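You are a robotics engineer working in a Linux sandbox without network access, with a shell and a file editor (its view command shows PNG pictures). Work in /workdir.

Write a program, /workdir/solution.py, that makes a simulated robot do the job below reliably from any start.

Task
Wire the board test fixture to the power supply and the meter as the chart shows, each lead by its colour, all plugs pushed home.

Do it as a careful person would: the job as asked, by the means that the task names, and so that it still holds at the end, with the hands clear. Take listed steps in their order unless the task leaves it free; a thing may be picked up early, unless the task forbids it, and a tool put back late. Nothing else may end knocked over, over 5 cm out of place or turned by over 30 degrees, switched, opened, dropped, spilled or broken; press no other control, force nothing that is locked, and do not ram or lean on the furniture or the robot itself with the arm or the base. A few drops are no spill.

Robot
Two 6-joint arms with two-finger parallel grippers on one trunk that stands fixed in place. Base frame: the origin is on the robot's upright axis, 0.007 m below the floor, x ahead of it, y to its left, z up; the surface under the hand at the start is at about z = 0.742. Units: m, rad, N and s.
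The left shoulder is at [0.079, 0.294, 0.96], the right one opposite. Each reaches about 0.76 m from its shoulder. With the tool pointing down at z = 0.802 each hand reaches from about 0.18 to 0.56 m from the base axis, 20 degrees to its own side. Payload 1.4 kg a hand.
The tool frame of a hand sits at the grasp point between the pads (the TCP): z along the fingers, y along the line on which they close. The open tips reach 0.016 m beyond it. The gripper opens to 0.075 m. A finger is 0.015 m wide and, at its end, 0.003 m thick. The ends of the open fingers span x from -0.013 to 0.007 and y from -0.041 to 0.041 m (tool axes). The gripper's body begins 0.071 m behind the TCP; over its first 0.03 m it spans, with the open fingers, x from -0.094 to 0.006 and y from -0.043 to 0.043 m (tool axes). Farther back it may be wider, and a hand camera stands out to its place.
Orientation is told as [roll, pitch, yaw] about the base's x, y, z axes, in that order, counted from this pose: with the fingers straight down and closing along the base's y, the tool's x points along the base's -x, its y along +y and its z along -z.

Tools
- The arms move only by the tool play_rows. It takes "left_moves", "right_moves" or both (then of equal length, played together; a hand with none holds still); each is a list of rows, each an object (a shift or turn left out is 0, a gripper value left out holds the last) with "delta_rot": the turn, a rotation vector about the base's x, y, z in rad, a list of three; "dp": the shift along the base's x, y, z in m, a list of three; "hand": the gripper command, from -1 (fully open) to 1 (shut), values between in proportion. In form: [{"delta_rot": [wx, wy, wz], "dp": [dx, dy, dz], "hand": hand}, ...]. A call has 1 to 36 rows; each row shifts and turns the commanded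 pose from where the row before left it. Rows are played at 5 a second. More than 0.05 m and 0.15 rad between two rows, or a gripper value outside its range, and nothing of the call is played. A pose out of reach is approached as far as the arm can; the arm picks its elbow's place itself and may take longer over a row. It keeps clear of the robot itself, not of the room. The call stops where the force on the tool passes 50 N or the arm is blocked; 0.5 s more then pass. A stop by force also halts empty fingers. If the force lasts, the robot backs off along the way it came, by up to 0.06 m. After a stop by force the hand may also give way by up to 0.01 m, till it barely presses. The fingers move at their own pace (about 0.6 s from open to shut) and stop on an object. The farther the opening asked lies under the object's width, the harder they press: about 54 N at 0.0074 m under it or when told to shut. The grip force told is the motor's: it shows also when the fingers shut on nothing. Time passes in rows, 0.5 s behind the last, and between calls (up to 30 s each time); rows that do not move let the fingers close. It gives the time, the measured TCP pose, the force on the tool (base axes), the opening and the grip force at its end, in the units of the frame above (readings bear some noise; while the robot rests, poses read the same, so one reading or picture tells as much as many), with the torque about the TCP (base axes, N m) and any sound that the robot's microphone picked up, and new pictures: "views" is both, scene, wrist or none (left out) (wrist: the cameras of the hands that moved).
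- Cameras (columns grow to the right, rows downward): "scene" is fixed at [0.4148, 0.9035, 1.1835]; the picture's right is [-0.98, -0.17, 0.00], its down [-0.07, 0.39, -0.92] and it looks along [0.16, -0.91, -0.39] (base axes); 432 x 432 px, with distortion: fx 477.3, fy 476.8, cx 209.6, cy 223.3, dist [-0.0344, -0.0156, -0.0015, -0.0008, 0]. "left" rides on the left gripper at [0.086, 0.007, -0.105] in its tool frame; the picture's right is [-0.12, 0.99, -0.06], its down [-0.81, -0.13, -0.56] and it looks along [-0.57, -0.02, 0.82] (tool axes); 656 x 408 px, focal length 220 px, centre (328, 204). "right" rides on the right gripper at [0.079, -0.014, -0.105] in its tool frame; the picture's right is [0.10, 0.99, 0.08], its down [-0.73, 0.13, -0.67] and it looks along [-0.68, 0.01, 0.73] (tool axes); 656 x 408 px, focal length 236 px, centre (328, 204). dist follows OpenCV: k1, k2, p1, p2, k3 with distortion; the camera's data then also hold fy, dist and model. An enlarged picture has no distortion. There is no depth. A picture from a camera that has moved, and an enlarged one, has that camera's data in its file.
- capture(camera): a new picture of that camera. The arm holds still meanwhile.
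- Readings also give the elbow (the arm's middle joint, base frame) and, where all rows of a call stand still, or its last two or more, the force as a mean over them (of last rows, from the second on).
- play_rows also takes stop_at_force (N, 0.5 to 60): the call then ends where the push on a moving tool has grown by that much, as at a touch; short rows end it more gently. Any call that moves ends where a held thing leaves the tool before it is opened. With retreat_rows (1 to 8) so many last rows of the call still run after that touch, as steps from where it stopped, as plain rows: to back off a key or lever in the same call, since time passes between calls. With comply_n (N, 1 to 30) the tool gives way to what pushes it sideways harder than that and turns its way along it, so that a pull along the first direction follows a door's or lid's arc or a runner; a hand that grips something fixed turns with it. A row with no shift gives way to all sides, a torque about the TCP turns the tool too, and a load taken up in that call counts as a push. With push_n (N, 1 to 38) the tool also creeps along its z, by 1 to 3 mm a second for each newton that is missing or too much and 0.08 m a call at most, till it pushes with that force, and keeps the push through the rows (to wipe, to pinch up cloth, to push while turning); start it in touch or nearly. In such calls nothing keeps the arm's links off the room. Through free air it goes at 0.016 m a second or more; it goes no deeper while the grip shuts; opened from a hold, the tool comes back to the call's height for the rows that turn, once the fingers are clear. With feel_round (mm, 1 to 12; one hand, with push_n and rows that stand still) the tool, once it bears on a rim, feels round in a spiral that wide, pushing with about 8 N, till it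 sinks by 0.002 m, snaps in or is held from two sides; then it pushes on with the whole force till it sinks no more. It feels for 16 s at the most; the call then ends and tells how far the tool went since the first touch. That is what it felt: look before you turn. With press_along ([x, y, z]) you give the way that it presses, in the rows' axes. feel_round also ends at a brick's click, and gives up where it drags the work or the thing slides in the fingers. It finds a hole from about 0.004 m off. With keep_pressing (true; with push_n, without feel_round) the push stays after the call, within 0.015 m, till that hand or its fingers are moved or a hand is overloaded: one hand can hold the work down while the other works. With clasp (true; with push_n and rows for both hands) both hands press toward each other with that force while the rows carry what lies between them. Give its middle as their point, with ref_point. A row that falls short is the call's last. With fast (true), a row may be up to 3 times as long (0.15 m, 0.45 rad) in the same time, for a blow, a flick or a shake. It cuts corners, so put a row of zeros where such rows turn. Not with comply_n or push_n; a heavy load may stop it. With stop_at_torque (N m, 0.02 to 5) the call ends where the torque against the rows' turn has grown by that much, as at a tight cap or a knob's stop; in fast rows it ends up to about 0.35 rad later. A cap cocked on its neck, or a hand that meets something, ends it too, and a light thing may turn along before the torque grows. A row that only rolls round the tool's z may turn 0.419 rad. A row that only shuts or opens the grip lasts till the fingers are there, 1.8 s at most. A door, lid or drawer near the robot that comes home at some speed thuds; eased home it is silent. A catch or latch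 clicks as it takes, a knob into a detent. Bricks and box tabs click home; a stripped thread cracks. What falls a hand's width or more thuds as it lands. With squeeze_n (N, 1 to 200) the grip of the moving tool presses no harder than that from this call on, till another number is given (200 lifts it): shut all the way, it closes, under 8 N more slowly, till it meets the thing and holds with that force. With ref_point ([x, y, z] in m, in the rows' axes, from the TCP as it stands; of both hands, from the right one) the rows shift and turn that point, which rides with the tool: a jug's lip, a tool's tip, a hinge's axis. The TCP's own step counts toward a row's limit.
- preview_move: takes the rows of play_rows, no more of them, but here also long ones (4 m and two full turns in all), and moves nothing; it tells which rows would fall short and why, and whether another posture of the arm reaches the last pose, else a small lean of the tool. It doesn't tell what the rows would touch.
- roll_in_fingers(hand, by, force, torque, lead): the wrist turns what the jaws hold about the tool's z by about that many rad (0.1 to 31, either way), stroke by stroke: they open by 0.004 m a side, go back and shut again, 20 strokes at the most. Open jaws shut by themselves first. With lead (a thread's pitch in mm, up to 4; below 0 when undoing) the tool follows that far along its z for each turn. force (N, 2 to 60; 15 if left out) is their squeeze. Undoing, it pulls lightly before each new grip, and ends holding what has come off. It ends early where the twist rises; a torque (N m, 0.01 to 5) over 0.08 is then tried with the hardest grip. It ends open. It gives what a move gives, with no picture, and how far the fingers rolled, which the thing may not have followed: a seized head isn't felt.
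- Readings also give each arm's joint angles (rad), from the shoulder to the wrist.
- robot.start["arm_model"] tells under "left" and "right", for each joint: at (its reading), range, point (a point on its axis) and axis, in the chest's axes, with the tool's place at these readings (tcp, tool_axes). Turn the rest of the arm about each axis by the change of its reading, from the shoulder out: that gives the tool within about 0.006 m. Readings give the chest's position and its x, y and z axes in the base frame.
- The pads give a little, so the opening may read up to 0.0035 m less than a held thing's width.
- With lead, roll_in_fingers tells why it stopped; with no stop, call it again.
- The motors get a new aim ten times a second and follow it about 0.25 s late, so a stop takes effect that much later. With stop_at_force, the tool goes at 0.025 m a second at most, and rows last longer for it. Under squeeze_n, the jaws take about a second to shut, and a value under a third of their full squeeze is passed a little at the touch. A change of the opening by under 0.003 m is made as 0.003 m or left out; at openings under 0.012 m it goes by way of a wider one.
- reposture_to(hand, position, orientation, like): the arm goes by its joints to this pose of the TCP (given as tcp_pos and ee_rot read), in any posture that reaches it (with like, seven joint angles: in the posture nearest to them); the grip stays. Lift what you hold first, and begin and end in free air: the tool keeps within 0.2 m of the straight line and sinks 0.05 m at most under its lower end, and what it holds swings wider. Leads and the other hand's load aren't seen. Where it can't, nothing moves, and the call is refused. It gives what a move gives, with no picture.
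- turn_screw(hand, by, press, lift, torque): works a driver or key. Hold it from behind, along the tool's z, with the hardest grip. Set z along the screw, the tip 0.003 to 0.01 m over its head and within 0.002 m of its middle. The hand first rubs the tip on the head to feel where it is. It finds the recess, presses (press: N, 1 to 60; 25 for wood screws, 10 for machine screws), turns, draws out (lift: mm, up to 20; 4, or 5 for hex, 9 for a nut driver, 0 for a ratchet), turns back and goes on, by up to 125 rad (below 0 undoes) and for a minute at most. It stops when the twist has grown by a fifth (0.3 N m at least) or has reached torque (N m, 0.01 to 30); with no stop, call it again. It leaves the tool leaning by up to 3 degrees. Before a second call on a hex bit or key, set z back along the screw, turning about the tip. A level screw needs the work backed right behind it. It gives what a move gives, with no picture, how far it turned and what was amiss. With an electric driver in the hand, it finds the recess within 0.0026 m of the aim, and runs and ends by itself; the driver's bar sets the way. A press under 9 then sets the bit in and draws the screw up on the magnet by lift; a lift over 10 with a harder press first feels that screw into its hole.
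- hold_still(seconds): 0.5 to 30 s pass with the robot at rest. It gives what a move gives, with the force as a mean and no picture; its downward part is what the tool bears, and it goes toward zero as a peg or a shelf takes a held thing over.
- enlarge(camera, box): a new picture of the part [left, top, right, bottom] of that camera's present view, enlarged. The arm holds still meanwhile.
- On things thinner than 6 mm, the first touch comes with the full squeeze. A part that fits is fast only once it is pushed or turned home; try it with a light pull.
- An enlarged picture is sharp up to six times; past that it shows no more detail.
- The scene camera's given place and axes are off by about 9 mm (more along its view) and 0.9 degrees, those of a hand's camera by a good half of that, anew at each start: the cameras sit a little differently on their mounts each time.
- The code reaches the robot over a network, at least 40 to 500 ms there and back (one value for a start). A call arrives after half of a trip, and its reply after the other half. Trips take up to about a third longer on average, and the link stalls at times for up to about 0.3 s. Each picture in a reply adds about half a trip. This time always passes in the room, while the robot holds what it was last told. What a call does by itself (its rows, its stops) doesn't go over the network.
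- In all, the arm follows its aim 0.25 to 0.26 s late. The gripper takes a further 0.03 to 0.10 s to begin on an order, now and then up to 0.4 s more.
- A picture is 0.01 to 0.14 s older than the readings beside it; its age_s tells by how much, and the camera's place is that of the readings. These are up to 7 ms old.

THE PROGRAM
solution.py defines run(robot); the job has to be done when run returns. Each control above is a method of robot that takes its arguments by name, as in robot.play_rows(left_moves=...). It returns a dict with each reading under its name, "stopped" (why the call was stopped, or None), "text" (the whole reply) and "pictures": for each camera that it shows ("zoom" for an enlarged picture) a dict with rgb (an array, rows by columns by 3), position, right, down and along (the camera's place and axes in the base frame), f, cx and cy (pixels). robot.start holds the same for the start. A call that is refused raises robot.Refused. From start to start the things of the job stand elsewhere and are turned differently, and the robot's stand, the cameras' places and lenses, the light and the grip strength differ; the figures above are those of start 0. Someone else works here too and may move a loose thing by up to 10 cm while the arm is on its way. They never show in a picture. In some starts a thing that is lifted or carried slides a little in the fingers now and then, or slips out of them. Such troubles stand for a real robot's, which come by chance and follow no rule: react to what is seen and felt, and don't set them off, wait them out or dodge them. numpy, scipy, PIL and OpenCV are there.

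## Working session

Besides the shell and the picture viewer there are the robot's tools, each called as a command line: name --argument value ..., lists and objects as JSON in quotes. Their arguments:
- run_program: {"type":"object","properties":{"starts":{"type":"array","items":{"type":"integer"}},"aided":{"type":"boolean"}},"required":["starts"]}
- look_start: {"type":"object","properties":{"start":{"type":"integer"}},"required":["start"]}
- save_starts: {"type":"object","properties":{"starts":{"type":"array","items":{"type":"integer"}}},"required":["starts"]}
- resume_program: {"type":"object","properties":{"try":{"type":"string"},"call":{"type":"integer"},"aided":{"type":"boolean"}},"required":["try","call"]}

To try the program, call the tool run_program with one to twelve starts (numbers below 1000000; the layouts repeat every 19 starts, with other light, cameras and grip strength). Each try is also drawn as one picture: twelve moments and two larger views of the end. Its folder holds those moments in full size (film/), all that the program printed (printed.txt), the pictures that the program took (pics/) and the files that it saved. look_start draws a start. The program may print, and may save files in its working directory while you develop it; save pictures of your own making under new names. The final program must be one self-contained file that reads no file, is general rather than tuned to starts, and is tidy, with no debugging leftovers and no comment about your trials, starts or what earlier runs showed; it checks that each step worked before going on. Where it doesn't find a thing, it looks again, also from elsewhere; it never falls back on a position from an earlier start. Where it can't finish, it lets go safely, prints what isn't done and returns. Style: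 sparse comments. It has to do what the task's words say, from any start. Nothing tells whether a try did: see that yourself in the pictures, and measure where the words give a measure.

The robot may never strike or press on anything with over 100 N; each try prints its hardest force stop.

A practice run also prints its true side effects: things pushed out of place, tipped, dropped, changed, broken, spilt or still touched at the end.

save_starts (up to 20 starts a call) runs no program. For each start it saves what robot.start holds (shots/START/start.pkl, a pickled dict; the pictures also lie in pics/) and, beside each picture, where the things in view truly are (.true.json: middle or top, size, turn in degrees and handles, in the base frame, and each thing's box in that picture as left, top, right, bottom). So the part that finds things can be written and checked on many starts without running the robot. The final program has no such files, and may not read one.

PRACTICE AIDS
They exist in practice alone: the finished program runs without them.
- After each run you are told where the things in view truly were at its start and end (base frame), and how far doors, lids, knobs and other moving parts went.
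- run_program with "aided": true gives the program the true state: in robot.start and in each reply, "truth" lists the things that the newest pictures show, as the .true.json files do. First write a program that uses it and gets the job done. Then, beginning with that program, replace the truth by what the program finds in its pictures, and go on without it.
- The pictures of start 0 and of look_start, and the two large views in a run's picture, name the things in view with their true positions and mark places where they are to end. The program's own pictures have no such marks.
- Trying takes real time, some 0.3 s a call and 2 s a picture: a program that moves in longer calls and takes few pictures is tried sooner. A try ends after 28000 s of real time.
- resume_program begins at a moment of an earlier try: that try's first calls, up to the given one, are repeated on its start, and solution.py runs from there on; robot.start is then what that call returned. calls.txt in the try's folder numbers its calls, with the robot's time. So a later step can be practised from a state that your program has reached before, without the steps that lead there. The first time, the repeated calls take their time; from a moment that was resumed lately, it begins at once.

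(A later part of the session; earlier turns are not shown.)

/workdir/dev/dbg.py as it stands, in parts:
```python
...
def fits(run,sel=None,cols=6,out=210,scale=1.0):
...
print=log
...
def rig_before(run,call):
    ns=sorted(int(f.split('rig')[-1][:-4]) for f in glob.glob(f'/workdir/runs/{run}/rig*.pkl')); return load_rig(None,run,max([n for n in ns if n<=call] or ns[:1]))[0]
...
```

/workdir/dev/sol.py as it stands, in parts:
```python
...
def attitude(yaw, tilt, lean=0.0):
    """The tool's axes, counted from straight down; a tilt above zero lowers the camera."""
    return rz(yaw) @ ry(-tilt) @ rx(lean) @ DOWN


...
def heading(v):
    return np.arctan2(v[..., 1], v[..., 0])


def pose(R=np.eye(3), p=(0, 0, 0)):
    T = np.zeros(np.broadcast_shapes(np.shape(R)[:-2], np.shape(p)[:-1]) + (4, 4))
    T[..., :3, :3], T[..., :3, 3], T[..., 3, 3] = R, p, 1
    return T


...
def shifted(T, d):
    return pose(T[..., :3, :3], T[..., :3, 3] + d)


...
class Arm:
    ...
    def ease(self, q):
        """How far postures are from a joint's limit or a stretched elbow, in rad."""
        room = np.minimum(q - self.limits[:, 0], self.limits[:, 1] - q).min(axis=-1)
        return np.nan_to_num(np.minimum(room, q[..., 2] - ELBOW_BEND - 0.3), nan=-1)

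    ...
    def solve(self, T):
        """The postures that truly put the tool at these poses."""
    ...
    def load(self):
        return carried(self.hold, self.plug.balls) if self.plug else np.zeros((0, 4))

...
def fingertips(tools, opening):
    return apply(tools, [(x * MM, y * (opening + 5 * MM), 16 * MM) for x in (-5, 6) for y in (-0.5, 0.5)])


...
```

View /workdir/v/a.png

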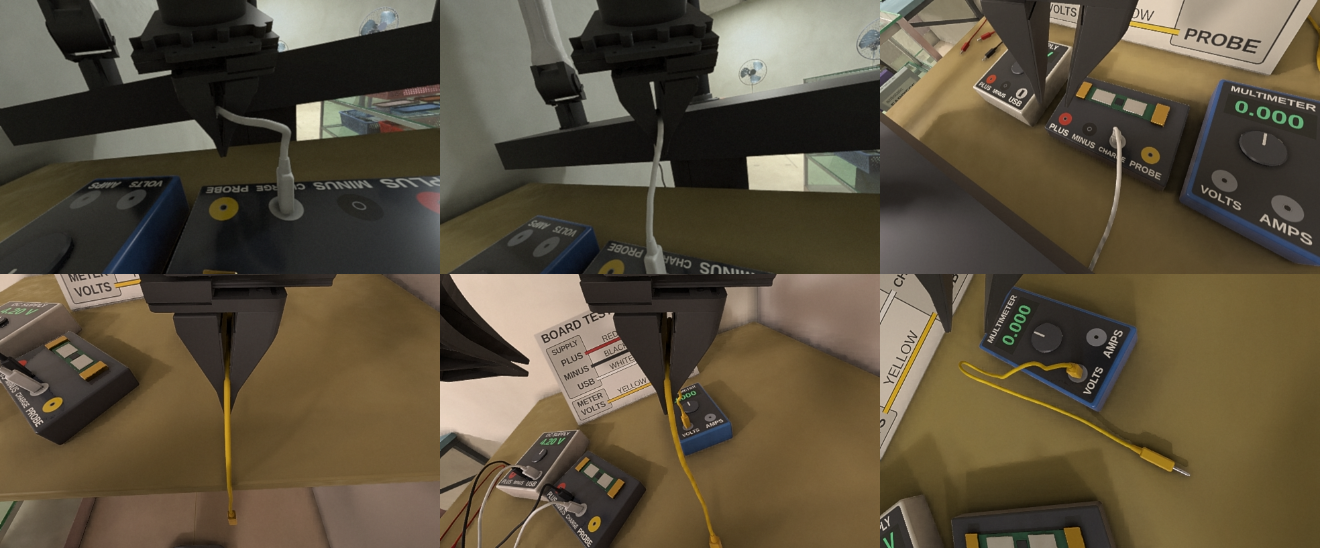

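```bash
cd /workdir/dev; python3 - <<'E'
from dbg import *
rig=rig_before('036_start43',114); b=rig.bench; d=rig.random.uniform
print(rig.arms[0].limits)
A=np.array([.29,-.014,b.z]);E=np.array([.13,-.085,b.z]); yaw=heading(E-A)
for x in (.24,.22,.2,.18,.17,.16,.15,.14):
    P=A+(E-A)*(A[0]-x)/(A[0]-E[0]); n=1500
    flip=np.arange(n)%2; dy=d(-.5,.5,n); tilt=d(-1.3,1.3,n); lean=d(-.4,.4,n)
    tools=pose(attitude(yaw+np.pi*flip+dy,tilt,lean),P); tips=fingertips(tools,0.0)
    tools=shifted(tools,np.c_[(P-tips.mean(axis=1))[:,:2],b.z+.004-fingertips(tools,.03)[...,2].min(axis=1)])
    for a in rig.arms:
        q=a.solve(tools); ok=[i for i in np.flatnonzero(a.ease(q)>.06) if rig.fits(a,q[i],.03)]
        if ok: print(x,a.side,len(ok),[(f,len(o),np.round([tilt[o].min(),tilt[o].max(),dy[o].min(),dy[o].max(),lean[o].min(),lean[o].max()],1).tolist()) for f in (0,1) for o in [[i for i in ok if flip[i]==f]] if o])
import json
for s in range(19):
    f=glob.glob(f'/workdir/shots/{s}/**/*.true.json',recursive=True); C={}
    for g in f:
        j=json.load(open(g)); j=[v for v in j.values() if isinstance(v,list) and v and isinstance(v[0],dict)][0]
        for t in j:
            if 'plug' in t['name'] or 'fixture' in t['name']: C[t['name'],tuple(np.round(t['centre'][:2],2))]=1
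    print(s,[k[1][0] for k in C if 'fix' in k[0]],' '.join(f"{k[0][0]}{k[1][0]:.2f},{k[1][1]:.2f}" for k in sorted(C) if 'plug' in k[0]))
E
```

```text
[[-2.5831  1.17  ]
 [-1.5359  2.0595]
 [ 0.0349  3.0543]
 [-1.5359  1.5359]
 [ 0.0349  3.1067]
 [-2.0595  2.0595]]
0.24 left 3 [(0, 3, [0.4, 0.5, -0.2, -0.1, -0.4, 0.1])]
0 [np.float64(0.53)] b0.43,0.34 b0.45,0.30 r0.45,0.42 r0.47,0.46 w0.49,-0.27 w0.50,-0.28 y0.47,-0.41 y0.50,-0.44
1 [np.float64(0.35)] b0.38,0.26 b0.39,0.30 r0.50,0.32 r0.54,0.32 w0.26,-0.27 w0.28,-0.31 y0.27,-0.43 y0.32,-0.33
2 [np.float64(0.36)] b0.26,0.20 b0.27,0.14 r0.24,0.28 r0.33,0.24 w0.47,-0.22 w0.48,-0.28 y0.32,-0.46 y0.35,-0.44
3 [np.float64(0.51)] b0.53,0.28 b0.60,0.34 r0.38,0.30 r0.39,0.34 w0.35,-0.29 w0.37,-0.33 y0.44,-0.36 y0.50,-0.44
4 [np.float64(0.33)] b0.38,0.39 b0.41,0.38 r0.24,0.43 r0.29,0.45 w0.28,-0.28 w0.29,-0.24 y0.41,-0.31 y0.42,-0.33
5 [np.float64(0.32)] b0.39,0.35 b0.40,0.29 r0.39,0.45 r0.45,0.41 w0.22,-0.29 w0.31,-0.21 y0.46,-0.24 y0.50,-0.32
6 [np.float64(0.34)] b0.21,0.27 b0.25,0.25 r0.24,0.32 r0.24,0.35 w0.20,-0.38 w0.26,-0.32 y0.28,-0.38 y0.37,-0.34
7 [np.float64(0.37)] b0.47,0.33 b0.48,0.38 r0.25,0.35 r0.30,0.29 w0.43,-0.35 w0.48,-0.25 y0.43,-0.37 y0.47,-0.41
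8 [np.float64(0.49)] b0.39,0.42 b0.46,0.40 r0.33,0.28 r0.34,0.35 w0.47,-0.32 w0.48,-0.28 y0.49,-0.37 y0.53,-0.40
9 [np.float64(0.49)] b0.41,0.22 b0.43,0.20 r0.39,0.34 r0.39,0.38 w0.54,-0.30 w0.59,-0.28 y0.33,-0.36 y0.33,-0.33
10 [np.float64(0.33)] b0.28,0.37 b0.35,0.31 r0.22,0.41 w0.30,-0.31 w0.32,-0.27 y0.29,-0.40 y0.29,-0.36
11 [np.float64(0.21)] b0.50,-0.22 b0.55,-0.18 r0.42,-0.04 r0.50,0.02
12 [np.float64(0.4)] b0.49,0.37 b0.50,0.28 r0.21,0.27 r0.27,0.37 w0.36,-0.29 w0.40,-0.37 y0.47,-0.45 y0.51,-0.40
13 [np.float64(0.34)] b0.25,0.31 b0.28,0.25 r0.25,0.44 r0.34,0.39 w0.24,-0.36 w0.24,-0.31 y0.38,-0.34 y0.39,-0.43
14 [np.float64(0.53)] b0.46,0.28 b0.51,0.28 r0.48,0.38 r0.50,0.42 w0.40,-0.28 w0.46,-0.22 y0.51,-0.46 y0.55,-0.42
15 [np.float64(0.51)] b0.38,0.25 b0.40,0.17 r0.52,0.46 r0.53,0.37 w0.38,-0.33 w0.40,-0.28 y0.57,-0.34 y0.58,-0.38
16 [np.float64(0.35)] b0.49,0.31 b0.51,0.32 r0.42,0.49 r0.43,0.40 w0.23,-0.32 w0.25,-0.25 y0.36,-0.39 y0.38,-0.37
17 [np.float64(0.31)] b0.42,0.36 b0.44,0.43 w0.21,-0.22 y0.38,-0.37 y0.42,-0.35
18 [np.float64(0.38)] b0.23,0.39 b0.25,0.25 r0.28,0.41 r0.31,0.43 w0.32,-0.37 w0.36,-0.31 y0.36,-0.41 y0.41,-0.44
```

```bash
cd /workdir; ls; wc -l src/*.py; cat build.sh exp.sh dev/full.py; cat src/95_run.py
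```

```text
build.sh
dev
ed.py
exp.sh
lag.sh
lagstat.py
lay.py
lg.py
mon.py
pics
pics.py
runs
shots
solution.py
src
src_old1
src_old2
src_old3
src_old4
start0
t1.py
tm.py
v
    17 src/00_head.py
     2 src/01_note.py
    77 src/10_geom.py
    99 src/15_prints.py
    14 src/16_chartprint.py
    82 src/20_view.py
   167 src/30_panel.py
    83 src/35_chart.py
    90 src/38_shape.py
   159 src/40_arm.py
   139 src/45_plug.py
   213 src/50_bench.py
   273 src/60_rig.py
   112 src/70_survey.py
   235 src/75_find.py
   247 src/80_plan.py
   223 src/85_hands.py
   228 src/88_insert.py
    93 src/95_run.py
  2553 total
#!/bin/bash
# build.sh [extra dev files...] : src/*.py (+ extras) -> solution.py ; lib -> dev/sol.py
cd /workdir
python3 - "$@" <<'P'
import sys,glob
s='\n\n\n'.join(open(f).read().strip('\n') for f in sorted(glob.glob('src/*.py')))+'\n'
open('dev/sol.py','w').write(s)
for f in sys.argv[1:]: s+='\n\n'+open('dev/'+f).read()
compile(s,'solution.py','exec')
open('solution.py','w').write(s)
P
#!/bin/bash
cd /workdir; ./build.sh; (echo "import sys; sys.path.insert(0,'/workdir/dev'); sys.dont_write_bytecode=True"; echo "from dbg import *"; cat dev/$1) > solution.py
LIMIT=8
class Enough(Exception): pass
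def run(robot):
    t0=time.time(); r=Spy(robot); rig=Rig(r); count=[0]
    def pr(*a):
        both('  !',r.n,*a); count[0]+=1
        if count[0]>=LIMIT: raise Enough()
    sol.print=pr
    try:
        rig.bench.plugs=list_plugs(rig,survey(rig)); wire(rig); park(rig)
    except Enough: pass
    except Exception: both(traceback.format_exc()[-700:])
    both('HOME',sum(p.home for p in rig.bench.plugs),'real',round(time.time()-t0)); save_rig(rig)
# ---------------------------------------------------------------- the job

def pick_up(rig, plug, whim):
    plug.grips = {(arm, "rear"): rear_grips(rig, arm, plug) for arm in rig.arms}
    if not any(plug.grips.values()):
        raise Trouble("its socket is out of reach")
    views = find(rig, plug, whim > 0)
    reach = length((rig.bench.seat(plug) - plug.mate.T)[:3, 3] + 0.1 * UP)
    plug.tether = LEAD if plug.mate.standing else max(LEAD, reach + 0.02)
    plug.grips.update({(arm, "front"): front_grips(rig, arm, plug) for arm in rig.arms})
    arm, *grip = choose_grip(rig, plug, views, whim)
    grasp(rig, plug, arm, *grip)
    rig.withdraw(arm)
    inspect(rig, arm)
    if plug.mate.standing:
        hoist(rig, arm)


def plug_in(rig):
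    """Pass the held plug between the hands until one has it from behind, and plug it in."""
    holders = []
    for _ in range(8):
        arm = next((arm for arm in rig.arms if arm.plug), None)
        arm and stage(rig, arm)
        if arm is None or insert(rig, arm):
            return
        holders.append(arm)
        if holders[-3:] == [arm] * 3:
            hoist(rig, arm)
        hand_over(rig, arm)
    raise Trouble("the plug did not go in")


def list_plugs(rig, wiring):
    """The plugs in the order of work: the leads nearest the instruments first, each to its nearer socket first."""
    bench = rig.bench
    leads = [[Plug(colour, socket, bench.scale) for socket in sockets] for colour, sockets in wiring.items()]
    for a, b in leads:
        a.mate, b.mate = b, a
    glimpse(rig, [a for a, _ in leads])
    for lead in leads:
        lead.sort(key=lambda plug: length((bench.seat(plug) - plug.T)[:3, 3]))
    leads.sort(key=lambda lead: (lead[0].kind == "banana", abs(apply(inverse(bench.row()), lead[0].T[:3, 3])[0])))
    return [plug for lead in leads for plug in lead]


def work_on(rig, plug, whim):
    """One try at bringing a plug home."""
    stage(rig, plug)
    try:
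        let_go(rig)
        if plug.standing:
            examine(rig, plug)
        if not plug.home:
            (push_again if plug.standing else pick_up)(rig, plug, whim)
            plug_in(rig)
    except Trouble as trouble:
        print(f"{plug}: {trouble}")


def wire(rig):
    plugs = rig.bench.plugs
    for turn_number in range(3):
        for plug, attempt in itertools.product(plugs, range(4)):
            if not plug.home:
                work_on(rig, plug, 0.12 * (attempt + turn_number))
        let_go(rig)
        for plug in sorted(plugs, key=lambda plug: plug.T[1, 3]):
            if plug.standing:
                examine(rig, plug)
        if all(plug.home for plug in plugs):
            return


def park(rig):
    with contextlib.suppress(Trouble):
        let_go(rig)
    for arm in rig.arms * 2:
        with contextlib.suppress(Trouble):
            if length(arm.q - arm.rest) > 0.2:
                rig.travel(arm, arm.rest)


def run(robot):
    rig = Rig(robot)
    try:
        rig.bench.plugs = list_plugs(rig, survey(rig))
        wire(rig)
    except Trouble as trouble:
        print(f"Stopped: {trouble}")
    park(rig)
    undone = [str(plug) for plug in rig.bench.plugs if not plug.home] if rig.bench.plugs else ["all leads"]
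    print("Not done: " + "; ".join(undone) if undone else "All plugs are home.")
```

```bash
cd /workdir; cat src/85_hands.py
```

```text
# ---------------------------------------------------------------- picking up and handing over

def gripping(arm, plug, hold):
    return -2.8 * MM < arm.opening - span(plug, hold) < 0.8 * MM


def shift_between(A, B):
    """How far the plug's ends lie apart in two poses."""
    return length(apply(A, ENDS) - apply(B, ENDS)).max()


def refit(view, plug, T, spread, tool, trust=0.0):
    """A held plug's pose, allowing that it may have slid or swung between the fingers of that tool.

    One picture tells its distance poorly, so that may change only as much as it moves across the picture, plus the trust.
    """
    slides = [pose(p=slide * MM * UP) for slide in (0, -6, 6)]
    _, best, score = best_fit([view], [(plug, T @ slide, 0.04 * bool(i)) for i, slide in enumerate(slides)], spread)
    if score < 0.5:
        pivot = tool @ pose(p=0.01 * UP)
        guesses = [(plug, pivot @ pose(ry(swing)) @ inverse(pivot) @ T, 0.15 * abs(swing)) for swing in np.arange(-60, 61, 15) * DEG]
        guesses += [(plug, shifted(T, aside), 0.05) for aside in ring(3 * spread[:3].min(), 0)[::6] @ view.T[:3, :3].T]
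        _, moved, _ = best_fit([view], guesses, 1.5 * spread)
        _, moved, better = best_fit([view], [(plug, moved @ slide, 0) for slide in slides], spread)
        if better > max(score + 0.15, 0.5) + 0.15 * length(gap(T, moved)[3:]):
            best, score = moved, better
    ray, moves = unit(T[:3, 3] - view.eye), apply(best, ENDS) - apply(T, ENDS)
    farther, limit = (moves @ ray).mean(), 0.7 * length(np.cross(moves, ray)).mean() + trust
    return shifted(best, ray * (np.clip(farther, -limit, limit) - farther)) if score > 0.3 else T


def inspect(rig, arm):
    """See how the plug sits in the fingers."""
    if not gripping(arm, arm.plug, arm.hold):
        raise Trouble("the plug has slipped out of the fingers")
    T, closing = arm.tool @ arm.hold, abs(arm.hold[1, :3])
    T = refit(close_up(rig, arm, T), arm.plug, T, spreads(2.5 - 1.7 * closing, 1.2 + 5 * closing), arm.tool)
    arm.hold = inverse(arm.tool) @ T


def grasp(rig, plug, arm, end, hold, opening):
    def look_again(doubt):
        upright = abs(plug.T[2, :3])
        spread = spreads(doubt * (1 - 0.7 * upright), 1 + 2 * upright)
        views = [close_up(rig, arm, plug.T)]
        _, T, score = best_fit(views, [(plug, plug.T, 0)], spread)
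        if score < 0.6:
            guesses = [(plug, shifted(plug.T, aside), 0.08) for aside in ring(3 * doubt * MM, 0)[::4]]
            _, T, score = best_fit(views, guesses + [(plug, T, 0)], spread)
        if score > 0.4:
            plug.T = T
        elif not insistent:
            raise Trouble("the plug is not to be seen where it was")
        return plug.T @ inverse(hold)

    tool = plug.T @ inverse(hold)
    # A plug that has been found in the same place again is just hidden from this camera.
    insistent = any(length((tool - earlier)[:3, 3]) < 0.025 for earlier in plug.approaches)
    plug.approaches.append(tool)
    above = arm.solve(raised(tool, 0.04))
    rig.make_way(rig.other(arm), arm.balls(above))
    rig.travel(arm, above, opening)
    rig.glide(arm, raised(tool, 0.018), 2)
    tool = look_again(3)
    ground = apply(plug.T, plug.parts[0])[:, 2].min()
    # Touching the table with the fingertips gives the deepest grip, and the plug's true height.
    touch = fingertips(tool, opening)[:, 2].min() < ground + 1.5 * MM and ground < rig.bench.ground(plug.T[:3, 3]) + 3 * MM
    rig.glide(arm, shifted(tool, -2.5 * MM * touch * UP), pace=0.1)
    plug.T = shifted(plug.T, touch * np.clip((arm.tool - tool)[2, 3], -2 * MM, 2 * MM) * UP)
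    tool = look_again(1.5)
    if length((tool - arm.tool)[:3, 3] @ tool[:3, :3] * [1, 0.5, 1]) > 1.3 * MM:
        rig.settle(arm, shifted(tool, 2 * MM * touch * UP), 0.01 * UP, MM, 4)
        rig.glide(arm, shifted(tool, -MM * touch * UP), 0.6)
    rig.grip(arm, 0)
    say("grip", arm.opening)
    if not gripping(arm, plug, hold):
        raise Trouble("the fingers did not close on the plug")
    arm.plug, arm.hold, arm.end = plug, squared(hold), end


def hoist(rig, arm):
    """Lift a lead high over its other end, so that its cord can't catch on a corner."""
    plug, count, draw = arm.plug, 3000, rig.random.uniform
    anchor, here = plug.mate.T[:3, 3], (arm.tool @ arm.hold)[:3, 3]
    best = unit(UP - 0.6 * rig.bench.row()[:3, 1] + 0.4 * unit(here - anchor))
    ways = unit(best + rig.random.normal(0, 0.25, (count, 3)))
    R = attitude(heading(anchor - arm.shoulder) + draw(-2.4, 2.4, count), draw(-1.2, 1.4, count), draw(-1.2, 1.2, count))
    q = arm.joints(pose(R @ arm.hold[:3, :3], anchor + ways * (plug.tether - 0.025)) @ inverse(arm.hold))
    q = q[np.argsort(0.15 * length(q - arm.q) - 3 * ways @ best)]
    q = q[arm.ease(q) > 0.12][:60]
    with contextlib.suppress(Trouble):
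        for goal in q[rig.room(arm, q) > ROOM + 5 * MM][:1] if len(q) else ():
            rig.make_way(rig.other(arm), arm.balls(goal))
            try:
                rig.travel(arm, goal)
            except Snag:
                plug.tether = max(length(arm.tool[:3, 3] - anchor), min(plug.tether, rig.bench.stretch(plug)))


def hand_over(rig, giver):
    """The other hand takes the plug by its free end."""
    taker, plug, end = rig.other(giver), giver.plug, OTHER_END[giver.end]
    for _ in range(3):
        cover = cover_of(giver) + COVER[end] - COVER[giver.end]
        cover = min(cover, COVER[end]) if end == "front" else max(cover, COVER[end])
        plan, planned = abs(cover - COVER[end]) < 5 * MM and meeting(rig, giver, plug, giver.hold, end, cover, 9), giver.hold
        if not plan:
            raise Trouble("the other hand can't take the plug")
        _, offer, wait, hold = plan
        rig.make_way(taker, giver.balls(offer))
        rig.travel(giver, offer)
        rig.glide(giver, giver.true_tool(offer))
        rig.travel(taker, wait, span(plug, hold) + GAPE)
        inspect(rig, giver)
        if shift_between(planned, giver.hold) < 3 * MM:
            break
    T = giver.tool @ giver.hold
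    with contextlib.suppress(Trouble):
        for back, shake, doubt in ((22 * MM, 2, 3), (0, 1.3, 1.5)):
            rig.glide(taker, T @ inverse(backed(hold, end, back)), shake)
            T = refit(close_up(rig, taker, T), plug, T, spreads(doubt, doubt), giver.tool, 0.2 * doubt * MM)
        if shift_between(taker.tool @ hold, T) > 1.2 * MM:
            rig.settle(taker, T @ inverse(hold), 0.01 * UP, 1.3 * MM, 5)
        if shift_between(taker.tool @ hold, T) < 5 * MM:
            rig.grip(taker, 0)
    say("take", taker.opening)
    taker.hold, taker.end = hold, end
    keeper = taker if gripping(taker, plug, hold) else giver
    leaver = rig.other(keeper)
    keeper.plug, leaver.plug = plug, None
    rig.grip(leaver, span(plug, leaver.hold) + GAPE)
    with contextlib.suppress(Trouble):
        rig.glide(leaver, leaver.tool @ leaver.hold @ inverse(backed(leaver.hold, leaver.end, STANDOFF)), 0, 0.25)
    inspect(rig, keeper)


def lay_down(rig, arm, here):
    """Put what is held on a free part of the table near a point."""
    bench, plug, count, draw = rig.bench, arm.plug, 6000, rig.random.uniform
    places = np.c_[here[:2] + rig.random.normal(0, 0.14, (count, 2)), np.full(count, bench.z + 0.012)]
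    tools = pose(attitude(heading(places - arm.shoulder) + draw(-1.5, 1.5, count), draw(-0.5, 0.7, count)), places)
    low = np.vstack([apply(arm.hold, np.vstack(plug.parts)[::5]), np.insert(PAD[-20:], 1, 0, axis=1)])
    tools[:, 2, 3] += bench.z + 2 * MM - apply(tools, low)[..., 2].min(axis=1)
    free = np.min([rig.space.distance(places, floor=False), bench.inside(places) - 0.03, places[:, 0] - 0.22], axis=0)
    for other in bench.plugs:
        if other is not plug:
            free = np.minimum(free, length(places - other.T[:3, 3]) + 0.02)
    ease = arm.ease(arm.joints(tools))
    toward = ((tools @ arm.hold)[:, :3, 2] * unit(arm.shoulder - places)).sum(axis=1)
    costs = length(places - here) - 8 * np.minimum(free, 0.07) - 0.2 * np.minimum(ease, 0.4) - 0.05 * toward
    for i in np.argsort(costs):
        if free[i] > 0.02 and ease[i] > 0.12 and plug.slack(tools[i]) > 0.02:
            q = arm.solve(np.array([raised(tools[i], height) for height in (0, 0.04)]))
            if arm.ease(q).min() > 0.08 and rig.fits(arm, q[0], 0.03) and rig.room(arm, q[1], 0.03) > 0.01:
                rig.make_way(rig.other(arm), arm.balls(q[1]))
                rig.travel(arm, q[1])
                rig.glide(arm, tools[i])
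                return


def cord_grips(rig, plug, spot):
    """Arms and poses for gripping the plug's cord where it lies free near a spot, the best first."""
    bench, cells, count, draw = rig.bench, open_cells(rig), 4000, rig.random.uniform
    cells = cells[(bench.inside(cells) > 0.04) & (cells[:, 0] > 0.2)]
    centre = cells[np.argmin(length(cells - spot))]
    points, bare, maps = colour_maps(bench, overlook(rig, cells, centre), centre, 0.25)
    own = maps.pop(plug.colour)
    scores, angles = matches(own * bare, CORD_SHAPE)
    good = (scores > 0.3) & (scores >= cv2.dilate(scores, np.ones((3, 3))) - 0.1) & (blur(sum(maps.values()) * bare, 7) < 0.06)
    if not good.any():
        return
    picks = rig.random.integers(good.sum(), size=count)
    places, yaws = points[good][picks], angles[good][picks] + np.pi * (np.arange(count) % 2)
    tools = pose(attitude(yaws + draw(-0.2, 0.2, count), draw(-0.7, 0.6, count), draw(-0.08, 0.08, count)), places)
    tips = fingertips(tools, 0)
    tools = shifted(tools, np.c_[(places - tips.mean(axis=1))[:, :2], bench.z - tips[..., 2].min(axis=1)])
    options = [(cost, i, arm) for arm in rig.arms for ease in [arm.ease(arm.joints(tools))] for i, cost in enumerate(
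        10 * length(places - spot) - scores[good][picks] + 0.03 / np.clip(ease, 0.01, 0.4) + tools[:, 2, 2]) if ease[i] > 0.08]
    for _, i, arm in sorted(options, key=lambda option: option[0]):
        q = arm.solve(np.array([raised(tools[i], height) for height in (4 * MM, 0.05)]))
        if arm.ease(q).min() > 0.06 and rig.fits(arm, q[0], CORD_GAPE) and rig.room(arm, q[1], CORD_GAPE) > 6 * MM:
            yield arm, tools[i]


def haul(rig, plug, lost):
    """Draw a plug into the open by its cord. A lost one is taken to hang over the table's front edge."""
    bench, anchor, row = rig.bench, plug.mate.T[:3, 3], rig.bench.row()
    spot = (anchor - row[:3, 1] * bench.inside(anchor)) * [1, 1, 0] + bench.z * UP if lost else plug.T[:3, 3]
    arm, tool = next(cord_grips(rig, plug, spot), (None, None))
    if arm is None:
        raise Trouble("neither the plug nor its cord can be got at")
    above = arm.solve(raised(tool, 0.05))
    rig.make_way(rig.other(arm), arm.balls(above))
    rig.travel(arm, above, CORD_GAPE)
    rig.glide(arm, shifted(tool, -2.5 * MM * UP), 2)
    rig.grip(arm, 0)
    say("cord", arm.opening, arm.side, tool[:3, 3], spot)
    if arm.opening > 4 * MM:
        raise Trouble("the fingers did not close on the cord")
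    arm.plug, arm.hold = plug, pose(ry(np.pi / 2), (0.01, 0, 0.01))
    plug.tether = length(tool[:3, 3] - anchor) + 0.06 if plug.mate.standing else 2 * LEAD
    clearing = min(apply(row, [[-0.33, 0, 0], [0.33, 0, 0]]), key=lambda place: length(place - spot))
    rig.withdraw(arm)
    if lost:
        hoist(rig, arm)
    pull = row[:3, 1] * (0.64 - plug.tether) if lost else unit(clearing - spot) * (length(tool[:3, 3] - spot) + 0.09)
    lay_down(rig, arm, spot + pull)
    plug.T, arm.plug = pose(plug.T[:3, :3], spot + 0.09 * unit(arm.tool[:3, 3] - spot)), None


def let_go(rig):
    """Lay down what is held, open both hands and draw them back."""
    for arm in sorted(rig.arms, key=lambda arm: bool(arm.plug)):
        if arm.plug:
            if arm.opening > 2 * MM and not arm.plug.standing:
                with contextlib.suppress(Trouble):
                    lay_down(rig, arm, arm.tool[:3, 3])
            arm.plug.T, arm.plug = arm.tool @ arm.hold, None
        if rig.reply[arm.side + "_grip_force"] > 3:
            rig.grip(arm, max(arm.opening + 0.01, IDLE))
        with contextlib.suppress(Trouble):
            if rig.room(arm, arm.q, others=rig.obstacles(arm)) < 0.01:
                rig.withdraw(arm, 0.07)
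```

```bash
cd /workdir; cat src/00_head.py src/01_note.py src/45_plug.py src/50_bench.py
```

```text
"""Wire the board test fixture to the power supply and the meter."""
import base64
import contextlib
import itertools
import re
import zlib

import cv2
import numpy as np
from scipy.linalg import block_diag
from scipy.optimize import least_squares, linear_sum_assignment, minimize
from scipy.spatial.transform import Rotation

MM = 0.001
DEG = np.pi / 180
UP = np.array([0.0, 0.0, 1.0])
DOWN = np.diag([-1.0, 1.0, -1.0])
def note(*things):
    HOOK(*things)
# ---------------------------------------------------------------- plugs

# Thickness, width and length of the body and of the metal, in mm at scale 1.
PLUGS = {"banana": (10.4, 10.4, 26.5, 3.6, 3.6, 13.3), "USB": (8.75, 15.45, 26.8, 4.3, 11.4, 8.45),
         "CHARGE": (7.8, 12.6, 26.8, 2.6, 8.0, 6.1)}
# How far apart the ends of a lead may be held.
LEAD = 0.33
BULK = np.array(list(itertools.product((-0.3, 0, 0.3), (-0.3, 0, 0.3), np.linspace(-0.9, -0.1, 12))))
MIDDLE = -13 * MM * UP
ENDS = np.outer([-26 * MM, 5 * MM], UP)
# The passes of a fit: how far it looks in mm, and the scatter and the blur in mm of each round of tries.
SEARCH = ((9, ((1.3, 0.8), (1.0, 0.6), (0.6, 0.5), (0.3, 0.3))), (6, ((1.0, 0.4), (0.4, 0.4), (0.15, 0.2))), (2, ()), (2, ()))
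ROUND = unit(np.array([d for d in itertools.product(range(-2, 3), repeat=3) if np.abs(d).max() == 2]))


def rounded(low, high, radius):
    corners = np.array(list(itertools.product(*zip(np.add(low, radius), np.subtract(high, radius)))))
    return (corners[:, None] + radius * ROUND).reshape(-1, 3)


def ring(radius, z):
    return rz(np.arange(24) * 15 * DEG)[..., 0] * radius + z * UP


class Plug:
    """One end of a lead. Its frame lies in the body's front face: z toward the tip, y along the width."""

    def __init__(self, colour, socket, scale):
        self.colour, self.socket = colour, socket
        self.kind = socket[1] if socket[1] in PLUGS else "banana"
        t, w, long, metal_t, metal_w, metal = np.array(PLUGS[self.kind]) * MM * scale
        self.size, self.metal = np.array([t, w, long]), metal
        if self.kind == "banana":
            tip = np.vstack([ring(metal_w / 2, 0), ring(metal_w / 2, metal - 2 * MM), ring(metal_w / 5, metal)])
        else:
            tip = rounded((-metal_t / 2, -metal_w / 2, -MM), (metal_t / 2, metal_w / 2, metal), 0.8 * MM)
        self.parts = [rounded((-t / 2, -w / 2, -long), (t / 2, w / 2, 0), 1.8 * MM),
                      np.vstack([ring(3.25 * MM, -long), ring(2.35 * MM, -long * 1.32)]), tip]
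        self.balls = np.array([(0, 0, z, w / 2) for z in np.linspace(-long - 5 * MM, metal - 4 * MM, 5)])
        self.T = self.mate = self.grips = None
        self.tether, self.approaches = LEAD, []
        self.seen = self.standing = self.home = False

    def __str__(self):
        return f"{self.colour} lead to {self.socket[0]} {self.socket[1]}"

    def slack(self, T):
        """How much farther than these poses the plug may go from the lead's other end."""
        return self.tether - length(T[..., :3, 3] - self.mate.T[:3, 3])

    def purity(self, view, T):
        """The share of the body that the view shows in one colour."""
        points = apply(T, BULK * self.size)
        colours = view.sample(view.project(points[view.sees(points)] if view.sees(points).any() else points)[None])[0]
        d = colours - np.median(colours, axis=0)
        return np.mean((length(d - d.mean(axis=1, keepdims=True)) < 0.3) & (abs(d.mean(axis=1)) < 0.45))

    def outline(self, view, T):
        """Visible points of the outline in the plug's frame, their outward normals in the picture, and their parts."""
        points, normals, hulls = [], [], []
        for part in self.parts:
            uv = view.project(apply(T, part))
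            order = cv2.convexHull(np.float32(uv), returnPoints=False)[:, 0]
            order = np.r_[order, order[0]]
            sides = np.diff(uv[order], axis=0)
            way = np.r_[0, np.cumsum(length(sides) + 1e-9)]
            marks = np.arange(0, way[-1], 0.6 * MM * view.f / length(T[:3, 3] - view.eye))[:300]
            outward = unit(sides[:, ::-1] * [1, -1])
            points.append(np.array([np.interp(marks, way, x) for x in part[order].T]).T)
            normals.append(outward[np.searchsorted(way, marks, "right") - 1])
            hulls.append((outward, (outward * uv[order[:-1]]).sum(axis=1)))
        parts = np.repeat(range(3), [len(p) for p in points])
        points, normals = np.vstack(points), np.vstack(normals)
        world = apply(T, points)
        keep = view.shows(world, 3) & ~screened(view.eye, world, view.balls) & (points[:, 2] > self.parts[1][-1, 2] + 0.1 * MM)
        for i, (outward, offset) in enumerate(hulls):
            keep &= (parts == i) | ((view.project(world) @ outward.T - offset).max(axis=1) > 1.5)
        return points[keep], normals[keep], parts[keep]

    def edges(self, view, T, offsets):
        """For each point of the outline: how well the picture shows an edge at each offset, and how the point moves."""
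        points, normals, parts = self.outline(view, T)
        if (parts < 2).sum() < 8:
            return np.zeros((0, len(offsets))), np.zeros((0, 8)), parts[:0]
        gain = view.f / ((T[:3, 3] - view.eye) @ view.T[:3, 2])
        uv = view.project(apply(T, points))
        span = max(1.2, 0.22 * MM * gain)
        inner, outer = (view.sample(uv[:, None] + normals[:, None] * (offsets * gain + d)[:, None]) for d in (-span, span))
        own = np.median(view.sample((uv - normals * 2.5 * MM * gain)[None, parts < 2])[0], axis=0)

        def unlike(a, b, shade):
            d = a - b
            mean = d.mean(axis=-1)
            return np.hypot(length(d - mean[..., None]), shade * mean)

        step = unlike(inner, outer, 0.7)
        near, far = unlike(inner, own, 0.25), unlike(outer, own, 0.25)
        plastic = (np.maximum(far - near, 0) + 0.25 * step) / (1 + (near / 0.5) ** 2)
        strength = np.where(parts[:, None] < 2, plastic, 0.8 * step)
        crest = cv2.dilate(strength, np.ones((1, 2 * int(2 * span / gain / (offsets[1] - offsets[0])) + 1)))
        score = (strength / (crest + 1e-6)) ** 3 * crest ** 2 / (crest ** 2 + 0.07 ** 2)
        moves = [((view.project(apply(T @ nudged(pose(), d), points)) - uv) * normals).sum(axis=1) for d in np.eye(6) * 1e-5]
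        return score, np.c_[np.transpose(moves) / (1e-5 * gain), normals], parts

    def fit(self, views, prior, spread, plays=None):
        """The pose that best explains the views, and the share of each part's outline that they show there.

        spread is how far the prior may be off, in the plug's axes; plays is how far each view may be off.
        """
        plays = np.repeat(plays or [0.05 * MM] * len(views), 2)
        spread = np.r_[spread, plays]
        random, z = np.random.default_rng(0), np.zeros(len(spread))
        pitch = 0.1 * MM
        for reach, rounds in SEARCH:
            reach = reach * MM + abs(z[6:] * plays).max() * 1.5
            offsets = np.arange(-reach, reach, pitch)
            T = prior @ nudged(pose(), (z * spread)[:6])
            scores, moves, parts = zip(*(self.edges(view, T, offsets) for view in views))
            J = np.c_[np.vstack(moves)[:, :6], block_diag(*(m[:, 6:] for m in moves))] * spread
            score, parts = np.vstack(scores), np.concatenate(parts)
            if not len(parts):
                return prior, np.zeros(3)
            zero, rows = J[:, :6] @ z[:6], np.arange(len(J))

            def columns(z):
                return np.clip(np.int32((z @ J.T - zero + reach) / pitch + 0.5), 0, len(offsets) - 1)

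            for scatter, width in rounds:
                wide = cv2.GaussianBlur(score, (0, 1), width * MM / pitch) * width / 0.25
                free = random.random((3000, len(z))) < np.linspace(0, 1, 3000)[:, None]
                tries = z + free * random.normal(0, scatter, free.shape)
                z = tries[np.argmax(wide[rows, columns(tries)].sum(axis=1) - 0.7 * (tries ** 2).sum(axis=1))]
            for width in (0.35 * MM, 0.25 * MM, 0.25 * MM):
                now = J @ z - zero
                best = np.argmax(score * (abs(offsets - now[:, None]) < 2 * width), axis=1)
                weight = score[rows, best] / (1 + ((offsets[best] - now) / (0.6 * width)) ** 2) / (0.3 * MM) ** 2
                z = np.linalg.solve(J.T * weight @ J + np.eye(len(z)), J.T * weight @ (offsets[best] + zero))
        shown = cv2.dilate(score, np.ones((1, 5)))[rows, columns(z)]
        return prior @ nudged(pose(), (z * spread)[:6]), np.bincount(parts, shown, 3) / (np.bincount(parts, minlength=3) + 2)
# ---------------------------------------------------------------- the bench

class Bench:
    """The table's height, the instruments on it, and the sightings that also calibrate the arms."""

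    def __init__(self, arms, space):
        self.arms, self.space = arms, space
        self.chart = Chart()
        self.table = None
        self.z, self.scale = 0.735, 1.015
        self.panels = {name: Panel(name) for name in CASES}
        self.sightings, self.plugs = [], []

    def placed(self):
        return [panel for panel in self.panels.values() if panel.place is not None]

    def row(self):
        """A frame in the middle of the row of instruments: x along it to the right, y to the back."""
        places = np.array([panel.place[:2] for panel in self.placed()])
        along = np.linalg.svd(places - places.mean(axis=0))[2][0]
        along *= np.sign(sum(np.cos(heading(along) - panel.place[2]) for panel in self.placed()))
        return pose(rz(heading(along)), np.r_[places.mean(axis=0), self.z])

    def furnish(self):
        """Enter what is known of the bench among the obstacles."""
        for panel in self.placed():
            width, depth, height = panel.size * self.scale
            T = pose(rz(panel.place[2]), np.r_[panel.place[:2], self.z])
            self.space.put(panel.name, T, (-width / 2, -depth / 2, -0.01), (width / 2, depth / 2, height))
            (x0, x1, y0, y1) = np.array(FITTINGS[panel.name]) * MM * self.scale
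            self.space.put((panel.name, "fitting"), T, (x0, y0, height - 0.01), (x1, y1, height + 6 * MM))
        for plug in self.plugs:
            self.space.blocks.pop(plug.socket, None)
            if plug.home:
                self.space.put(plug.socket, plug.T, -plug.size * [0.5, 0.5, 1.4], plug.size * [0.5, 0.5, 0])
        if self.chart.place is not None:
            width, height = np.array([0.22, 0.305]) * self.chart.place[3]
            T = self.chart.frame(np.r_[self.chart.place[:3], 1], self.z)
            self.space.put("chart", T, (-width, -0.02, -0.02), (width, height, 0.006))
            self.space.put("easel", T, (-width, -0.02, -0.17), (width, 0.6 * height, 0))

    def find_table(self, margin):
        """Find where the table's colour ends, and keep the arms from what stands round it."""
        row, dot = self.row(), 4 * MM
        x, y = np.meshgrid(np.arange(-0.8, 0.8, dot), np.arange(-0.45, 0.25, dot))
        points = apply(row, np.dstack([x, y, 0 * x]))
        total, count = np.zeros(x.shape), np.zeros(x.shape)
        for view, _ in self.sightings:
            plane, size = row @ pose(np.eye(3) * dot, (x[0, 0], y[0, 0], 0)), x.shape[::-1]
            rgb, valid = view.flatten(np.log(blur(np.float32(view.rgb), 0.8) + 8), plane, size)
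            valid &= (view.flatten(view.unhidden(), plane, size)[0] > 0) & ~self.space.hides(view.eye, points)
            valid &= (unit(view.eye - points)[..., 2] > 0.4)
            sample = valid & (abs(x) < 0.42) & (abs(y) < 0.12)
            if sample.sum() > 500:
                d = rgb - np.median(rgb[sample], axis=0)
                shade = d.mean(axis=2)
                total += valid * np.exp(-(length(d - shade[..., None]) / 0.13) ** 2 - (shade / 1.0) ** 2)
                count += valid
        likeness = total / np.maximum(count, 1)

        def edge(along, where, low, high):
            bins = np.int32(np.clip((along[where & (count > 0)] - low) / dot + 5, 0, (high - low) / dot + 10))
            n = np.convolve(np.bincount(bins, minlength=11)[1:-1], np.ones(4), "valid")
            level = np.convolve(np.bincount(bins, likeness[where & (count > 0)], 11)[1:-1], np.ones(4), "valid") / (n + 1)
            step = (level[:-4] - level[4:]) * np.minimum(np.minimum(n[:-4], n[4:]) / 150, 1)
            return step.max(), low + np.argmax(step) * dot

        def outline(yaw):
            u, v = x * np.cos(yaw) + y * np.sin(yaw), y * np.cos(yaw) - x * np.sin(yaw)
            sides = [edge(side * u, v > -0.15, 0.38, 0.62) for side in (-1, 1)]
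            return np.array(sides + [edge(-v, abs(u) < 0.45, 0.07, 0.4)])

        yaw = max(np.arange(-20, 20, 0.5) * DEG, key=lambda yaw: (outline(yaw)[:, 0] ** 2).sum())
        steps, edges = outline(yaw).T
        left, right, front = np.where(steps > 0.25, edges, (0.48, 0.48, 0.2))
        T = row @ pose(rz(yaw))
        self.table = inverse(T), np.array([-left, -front]), np.array([right, 0.35])
        self.space.put("side wall", T, (right - margin, -2, -1), (2, 2, 2))
        self.space.put("back wall", T, (-2, 0.35, -1), (2, 2, 2))
        self.space.put("cabinet", T, (-2, -2, -1), (margin - left - 0.01, 2, 0.112 + margin))

    def inside(self, points):
        """How far points are inside the table's edges."""
        T, low, high = self.table
        p = apply(T, points)[..., :2]
        return np.minimum(p - low, high - p).min(axis=-1)

    def ground(self, points):
        """The height of the table or the instrument under points."""
        z = np.full(np.shape(points)[:-1], self.z)
        for panel in self.placed():
            frame = panel.frame(self)
            z[(abs(apply(np.linalg.inv(frame), points)[..., :2]) < panel.size[:2] / 2).all(axis=-1)] = frame[2, 3]
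        return z

    def search(self, view, panel, least=7, share=0.45):
        """Where a view shows a panel, whichever way it is turned; None if it does not."""
        dot = 1.5 * MM
        z = self.z + panel.size[2] * self.scale
        reach = 2.0 * (view.T[2, 3] - z)
        plane = pose(np.eye(3) * dot, np.r_[view.T[:2, 3] - reach, z])
        flat, valid = view.flatten(np.log(view.grey + 20), plane, (int(2 * reach / dot),) * 2)
        x, y, w, h = cv2.boundingRect(np.uint8(valid))
        if min(w, h) < 150:
            return None
        flat = (blur(flat, 1.0) - blur(flat, 5))[y:y + h, x:x + w]
        flat = flat / np.sqrt(blur(flat ** 2, 8) + 0.01) * valid[y:y + h, x:x + w]
        guesses = []
        for yaw in np.arange(-200, 20, 5) * DEG:
            H = rz(yaw) * self.scale / dot
            H[:, 2] = 70, 70, 1
            model = panel.draw(H, (141, 141))
            scores = cv2.filter2D(flat, -1, blur(model, 1.0) - blur(model, 5), borderType=cv2.BORDER_CONSTANT)
            for _ in range(2):
                _, score, _, at = cv2.minMaxLoc(scores)
                guesses.append((score, np.r_[apply(plane, [at[0] + x, at[1] + y, 0])[:2], yaw]))
                cv2.circle(scores, at, 15, 0, -1)
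        guesses = [place for _, place in sorted(guesses, key=lambda guess: -guess[0])[:4]]
        counts = [len(track(view, panel, panel.frame(self, place), 0.012)[0]) for place in guesses]
        return guesses[np.argmax(counts)] if max(counts) >= max(least, share * len(panel.patches)) else None

    def align(self, view, panel, place, point):
        """How clearly a view shows a panel's print round a point, and the place near this one at which it does."""
        def match(twist):
            frame = panel.frame(self, place + [0, 0, twist])
            centre = apply(frame, point)
            clarity, strength, pixel = register(view, panel, frame, centre, 0.02)
            return strength - abs(twist), clarity, place + np.r_[(view.at_height(pixel, centre[2]) - centre)[:2], twist]

        matches = [match(twist * DEG) for twist in (0, -2, 2)]
        if matches[0][1] < CLEAR or matches[0][0] < max(matches[1][0], matches[2][0]):
            matches += [match(twist * DEG) for twist in (-12, -9, -7, -5, -3.5, -1, 1, 3.5, 5, 7, 9, 12)]
        return max(matches, key=lambda match: match[0])[1:]

    def follow(self, view, panel, point):
        """Take note if the view shows that a panel has moved. False if it does not show the panel."""
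        clarity, place = self.align(view, panel, panel.place, point)
        if clarity < CLEAR:
            place = self.search(view, panel, 4, 0.25)
            if place is not None:
                clarity, place = self.align(view, panel, place, point)
        if clarity >= CLEAR and length((place - panel.place) * [1, 1, 0.15]) > 4.5 * MM:
            for plug in self.plugs:
                if plug.standing and plug.socket[0] == panel.name:
                    plug.T = panel.frame(self, place) @ np.linalg.inv(panel.frame(self)) @ plug.T
            panel.place = place
            self.furnish()
        return clarity >= CLEAR

    def loops(self):
        """Balls round the arches that the leads make over their sockets."""
        return np.reshape([np.r_[plug.T[:3, 3] + 0.04 * UP, 0.048] for plug in self.plugs if plug.home], (-1, 4))

    def seat(self, plug):
        """The plug's pose when it is home."""
        panel = self.panels[plug.socket[0]]
        return pose(rz(panel.place[2]) @ DOWN, apply(panel.frame(self), panel.sockets[plug.socket[1]]))

    def stretch(self, plug):
        """How far from the lead's other end a plug has to go on the way to its socket."""
        return length((self.seat(plug) - plug.mate.T)[:3, 3] + 0.1 * UP) + 0.02

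    def sight(self, view, slack):
        """The print of every placed panel that the view shows, as name: (points, pixels)."""
        seen = {panel.name: track(view, panel, panel.frame(self), slack) for panel in self.placed()}
        return {name: match for name, match in seen.items() if len(match[0]) >= 5}

    def points_of(self, seen, frames):
        return np.vstack([apply(frames[name], points) for name, (points, _) in seen.items()])

    def whitener(self, view, points):
        """Weights for a view's pixel errors that allow for the play in the arm's joints."""
        at = view.project(points)
        play = [nudged(view.T, d) for d in np.diag(np.repeat([0.4 * MM, 0.0015], 3))]
        play += [view.T @ inverse(view.arm.true_camera(view.q)) @ view.arm.true_camera(view.q + d)
                 for d in np.diag([0.003, 0, 0, 0.002, 0.002, 0.003])]
        J = np.array([(view.project(points, T) - at).ravel() for T in play])
        return np.linalg.inv(np.linalg.cholesky(J.T @ J + np.eye(at.size) * 0.15 ** 2 * view.f / 240))

    def adjust(self):
        """Fit the arms' errors, the table's height, the scale and the instruments' places to all sightings."""
        panels = self.placed()
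        sightings = [(view, seen) for view, seen in self.sightings if seen]
        frames = {panel.name: panel.frame(self) for panel in panels}
        weights = [self.whitener(view, self.points_of(seen, frames)) for view, seen in sightings]
        pixels = [np.vstack([uv for _, uv in seen.values()]) for _, seen in sightings]
        postures = np.array([view.q for view, _ in sightings])
        places = np.ravel([panel.place for panel in panels])
        mean = np.r_[ERROR_MEAN, ERROR_MEAN, 0.735, 1.015, places]
        spread = np.r_[ERROR_SPREAD, ERROR_SPREAD, 0.015, 0.03, [0.05, 0.05, 0.2] * len(panels)]

        def misfits(z):
            x = mean + z * spread
            self.z, self.scale = x[44:46]
            for i, arm in enumerate(self.arms):
                arm.errors = x[22 * i:22 * i + 22]
            for i, panel in enumerate(panels):
                panel.place = x[46 + 3 * i:49 + 3 * i]
                frames[panel.name] = panel.frame(self)
            cameras = {arm: arm.true_camera(postures) for arm in self.arms}
            return [weights[i] @ (view.project(self.points_of(seen, frames), cameras[view.arm][i]) - pixels[i]).ravel()
                    for i, (view, seen) in enumerate(sightings)]

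        def errors(z):
            prints = [e / (1 + np.mean(e ** 2) / 3) ** 0.3 for e in misfits(z)]
            tips = [(arm.lens.project(TIPS, arm.true_mount()) - arm.tips) / 0.5 for arm in self.arms if arm.tips is not None]
            return np.concatenate(prints + tips + [z])

        now = np.r_[self.arms[0].errors, self.arms[1].errors, self.z, self.scale, places]
        left = misfits(least_squares(errors, (now - mean) / spread, max_nfev=12, ftol=1e-4).x)
        for view, _ in self.sightings:
            view.T = view.arm.true_camera(view.q)
        return np.array([np.sqrt(np.mean(e ** 2)) for e in left])
```

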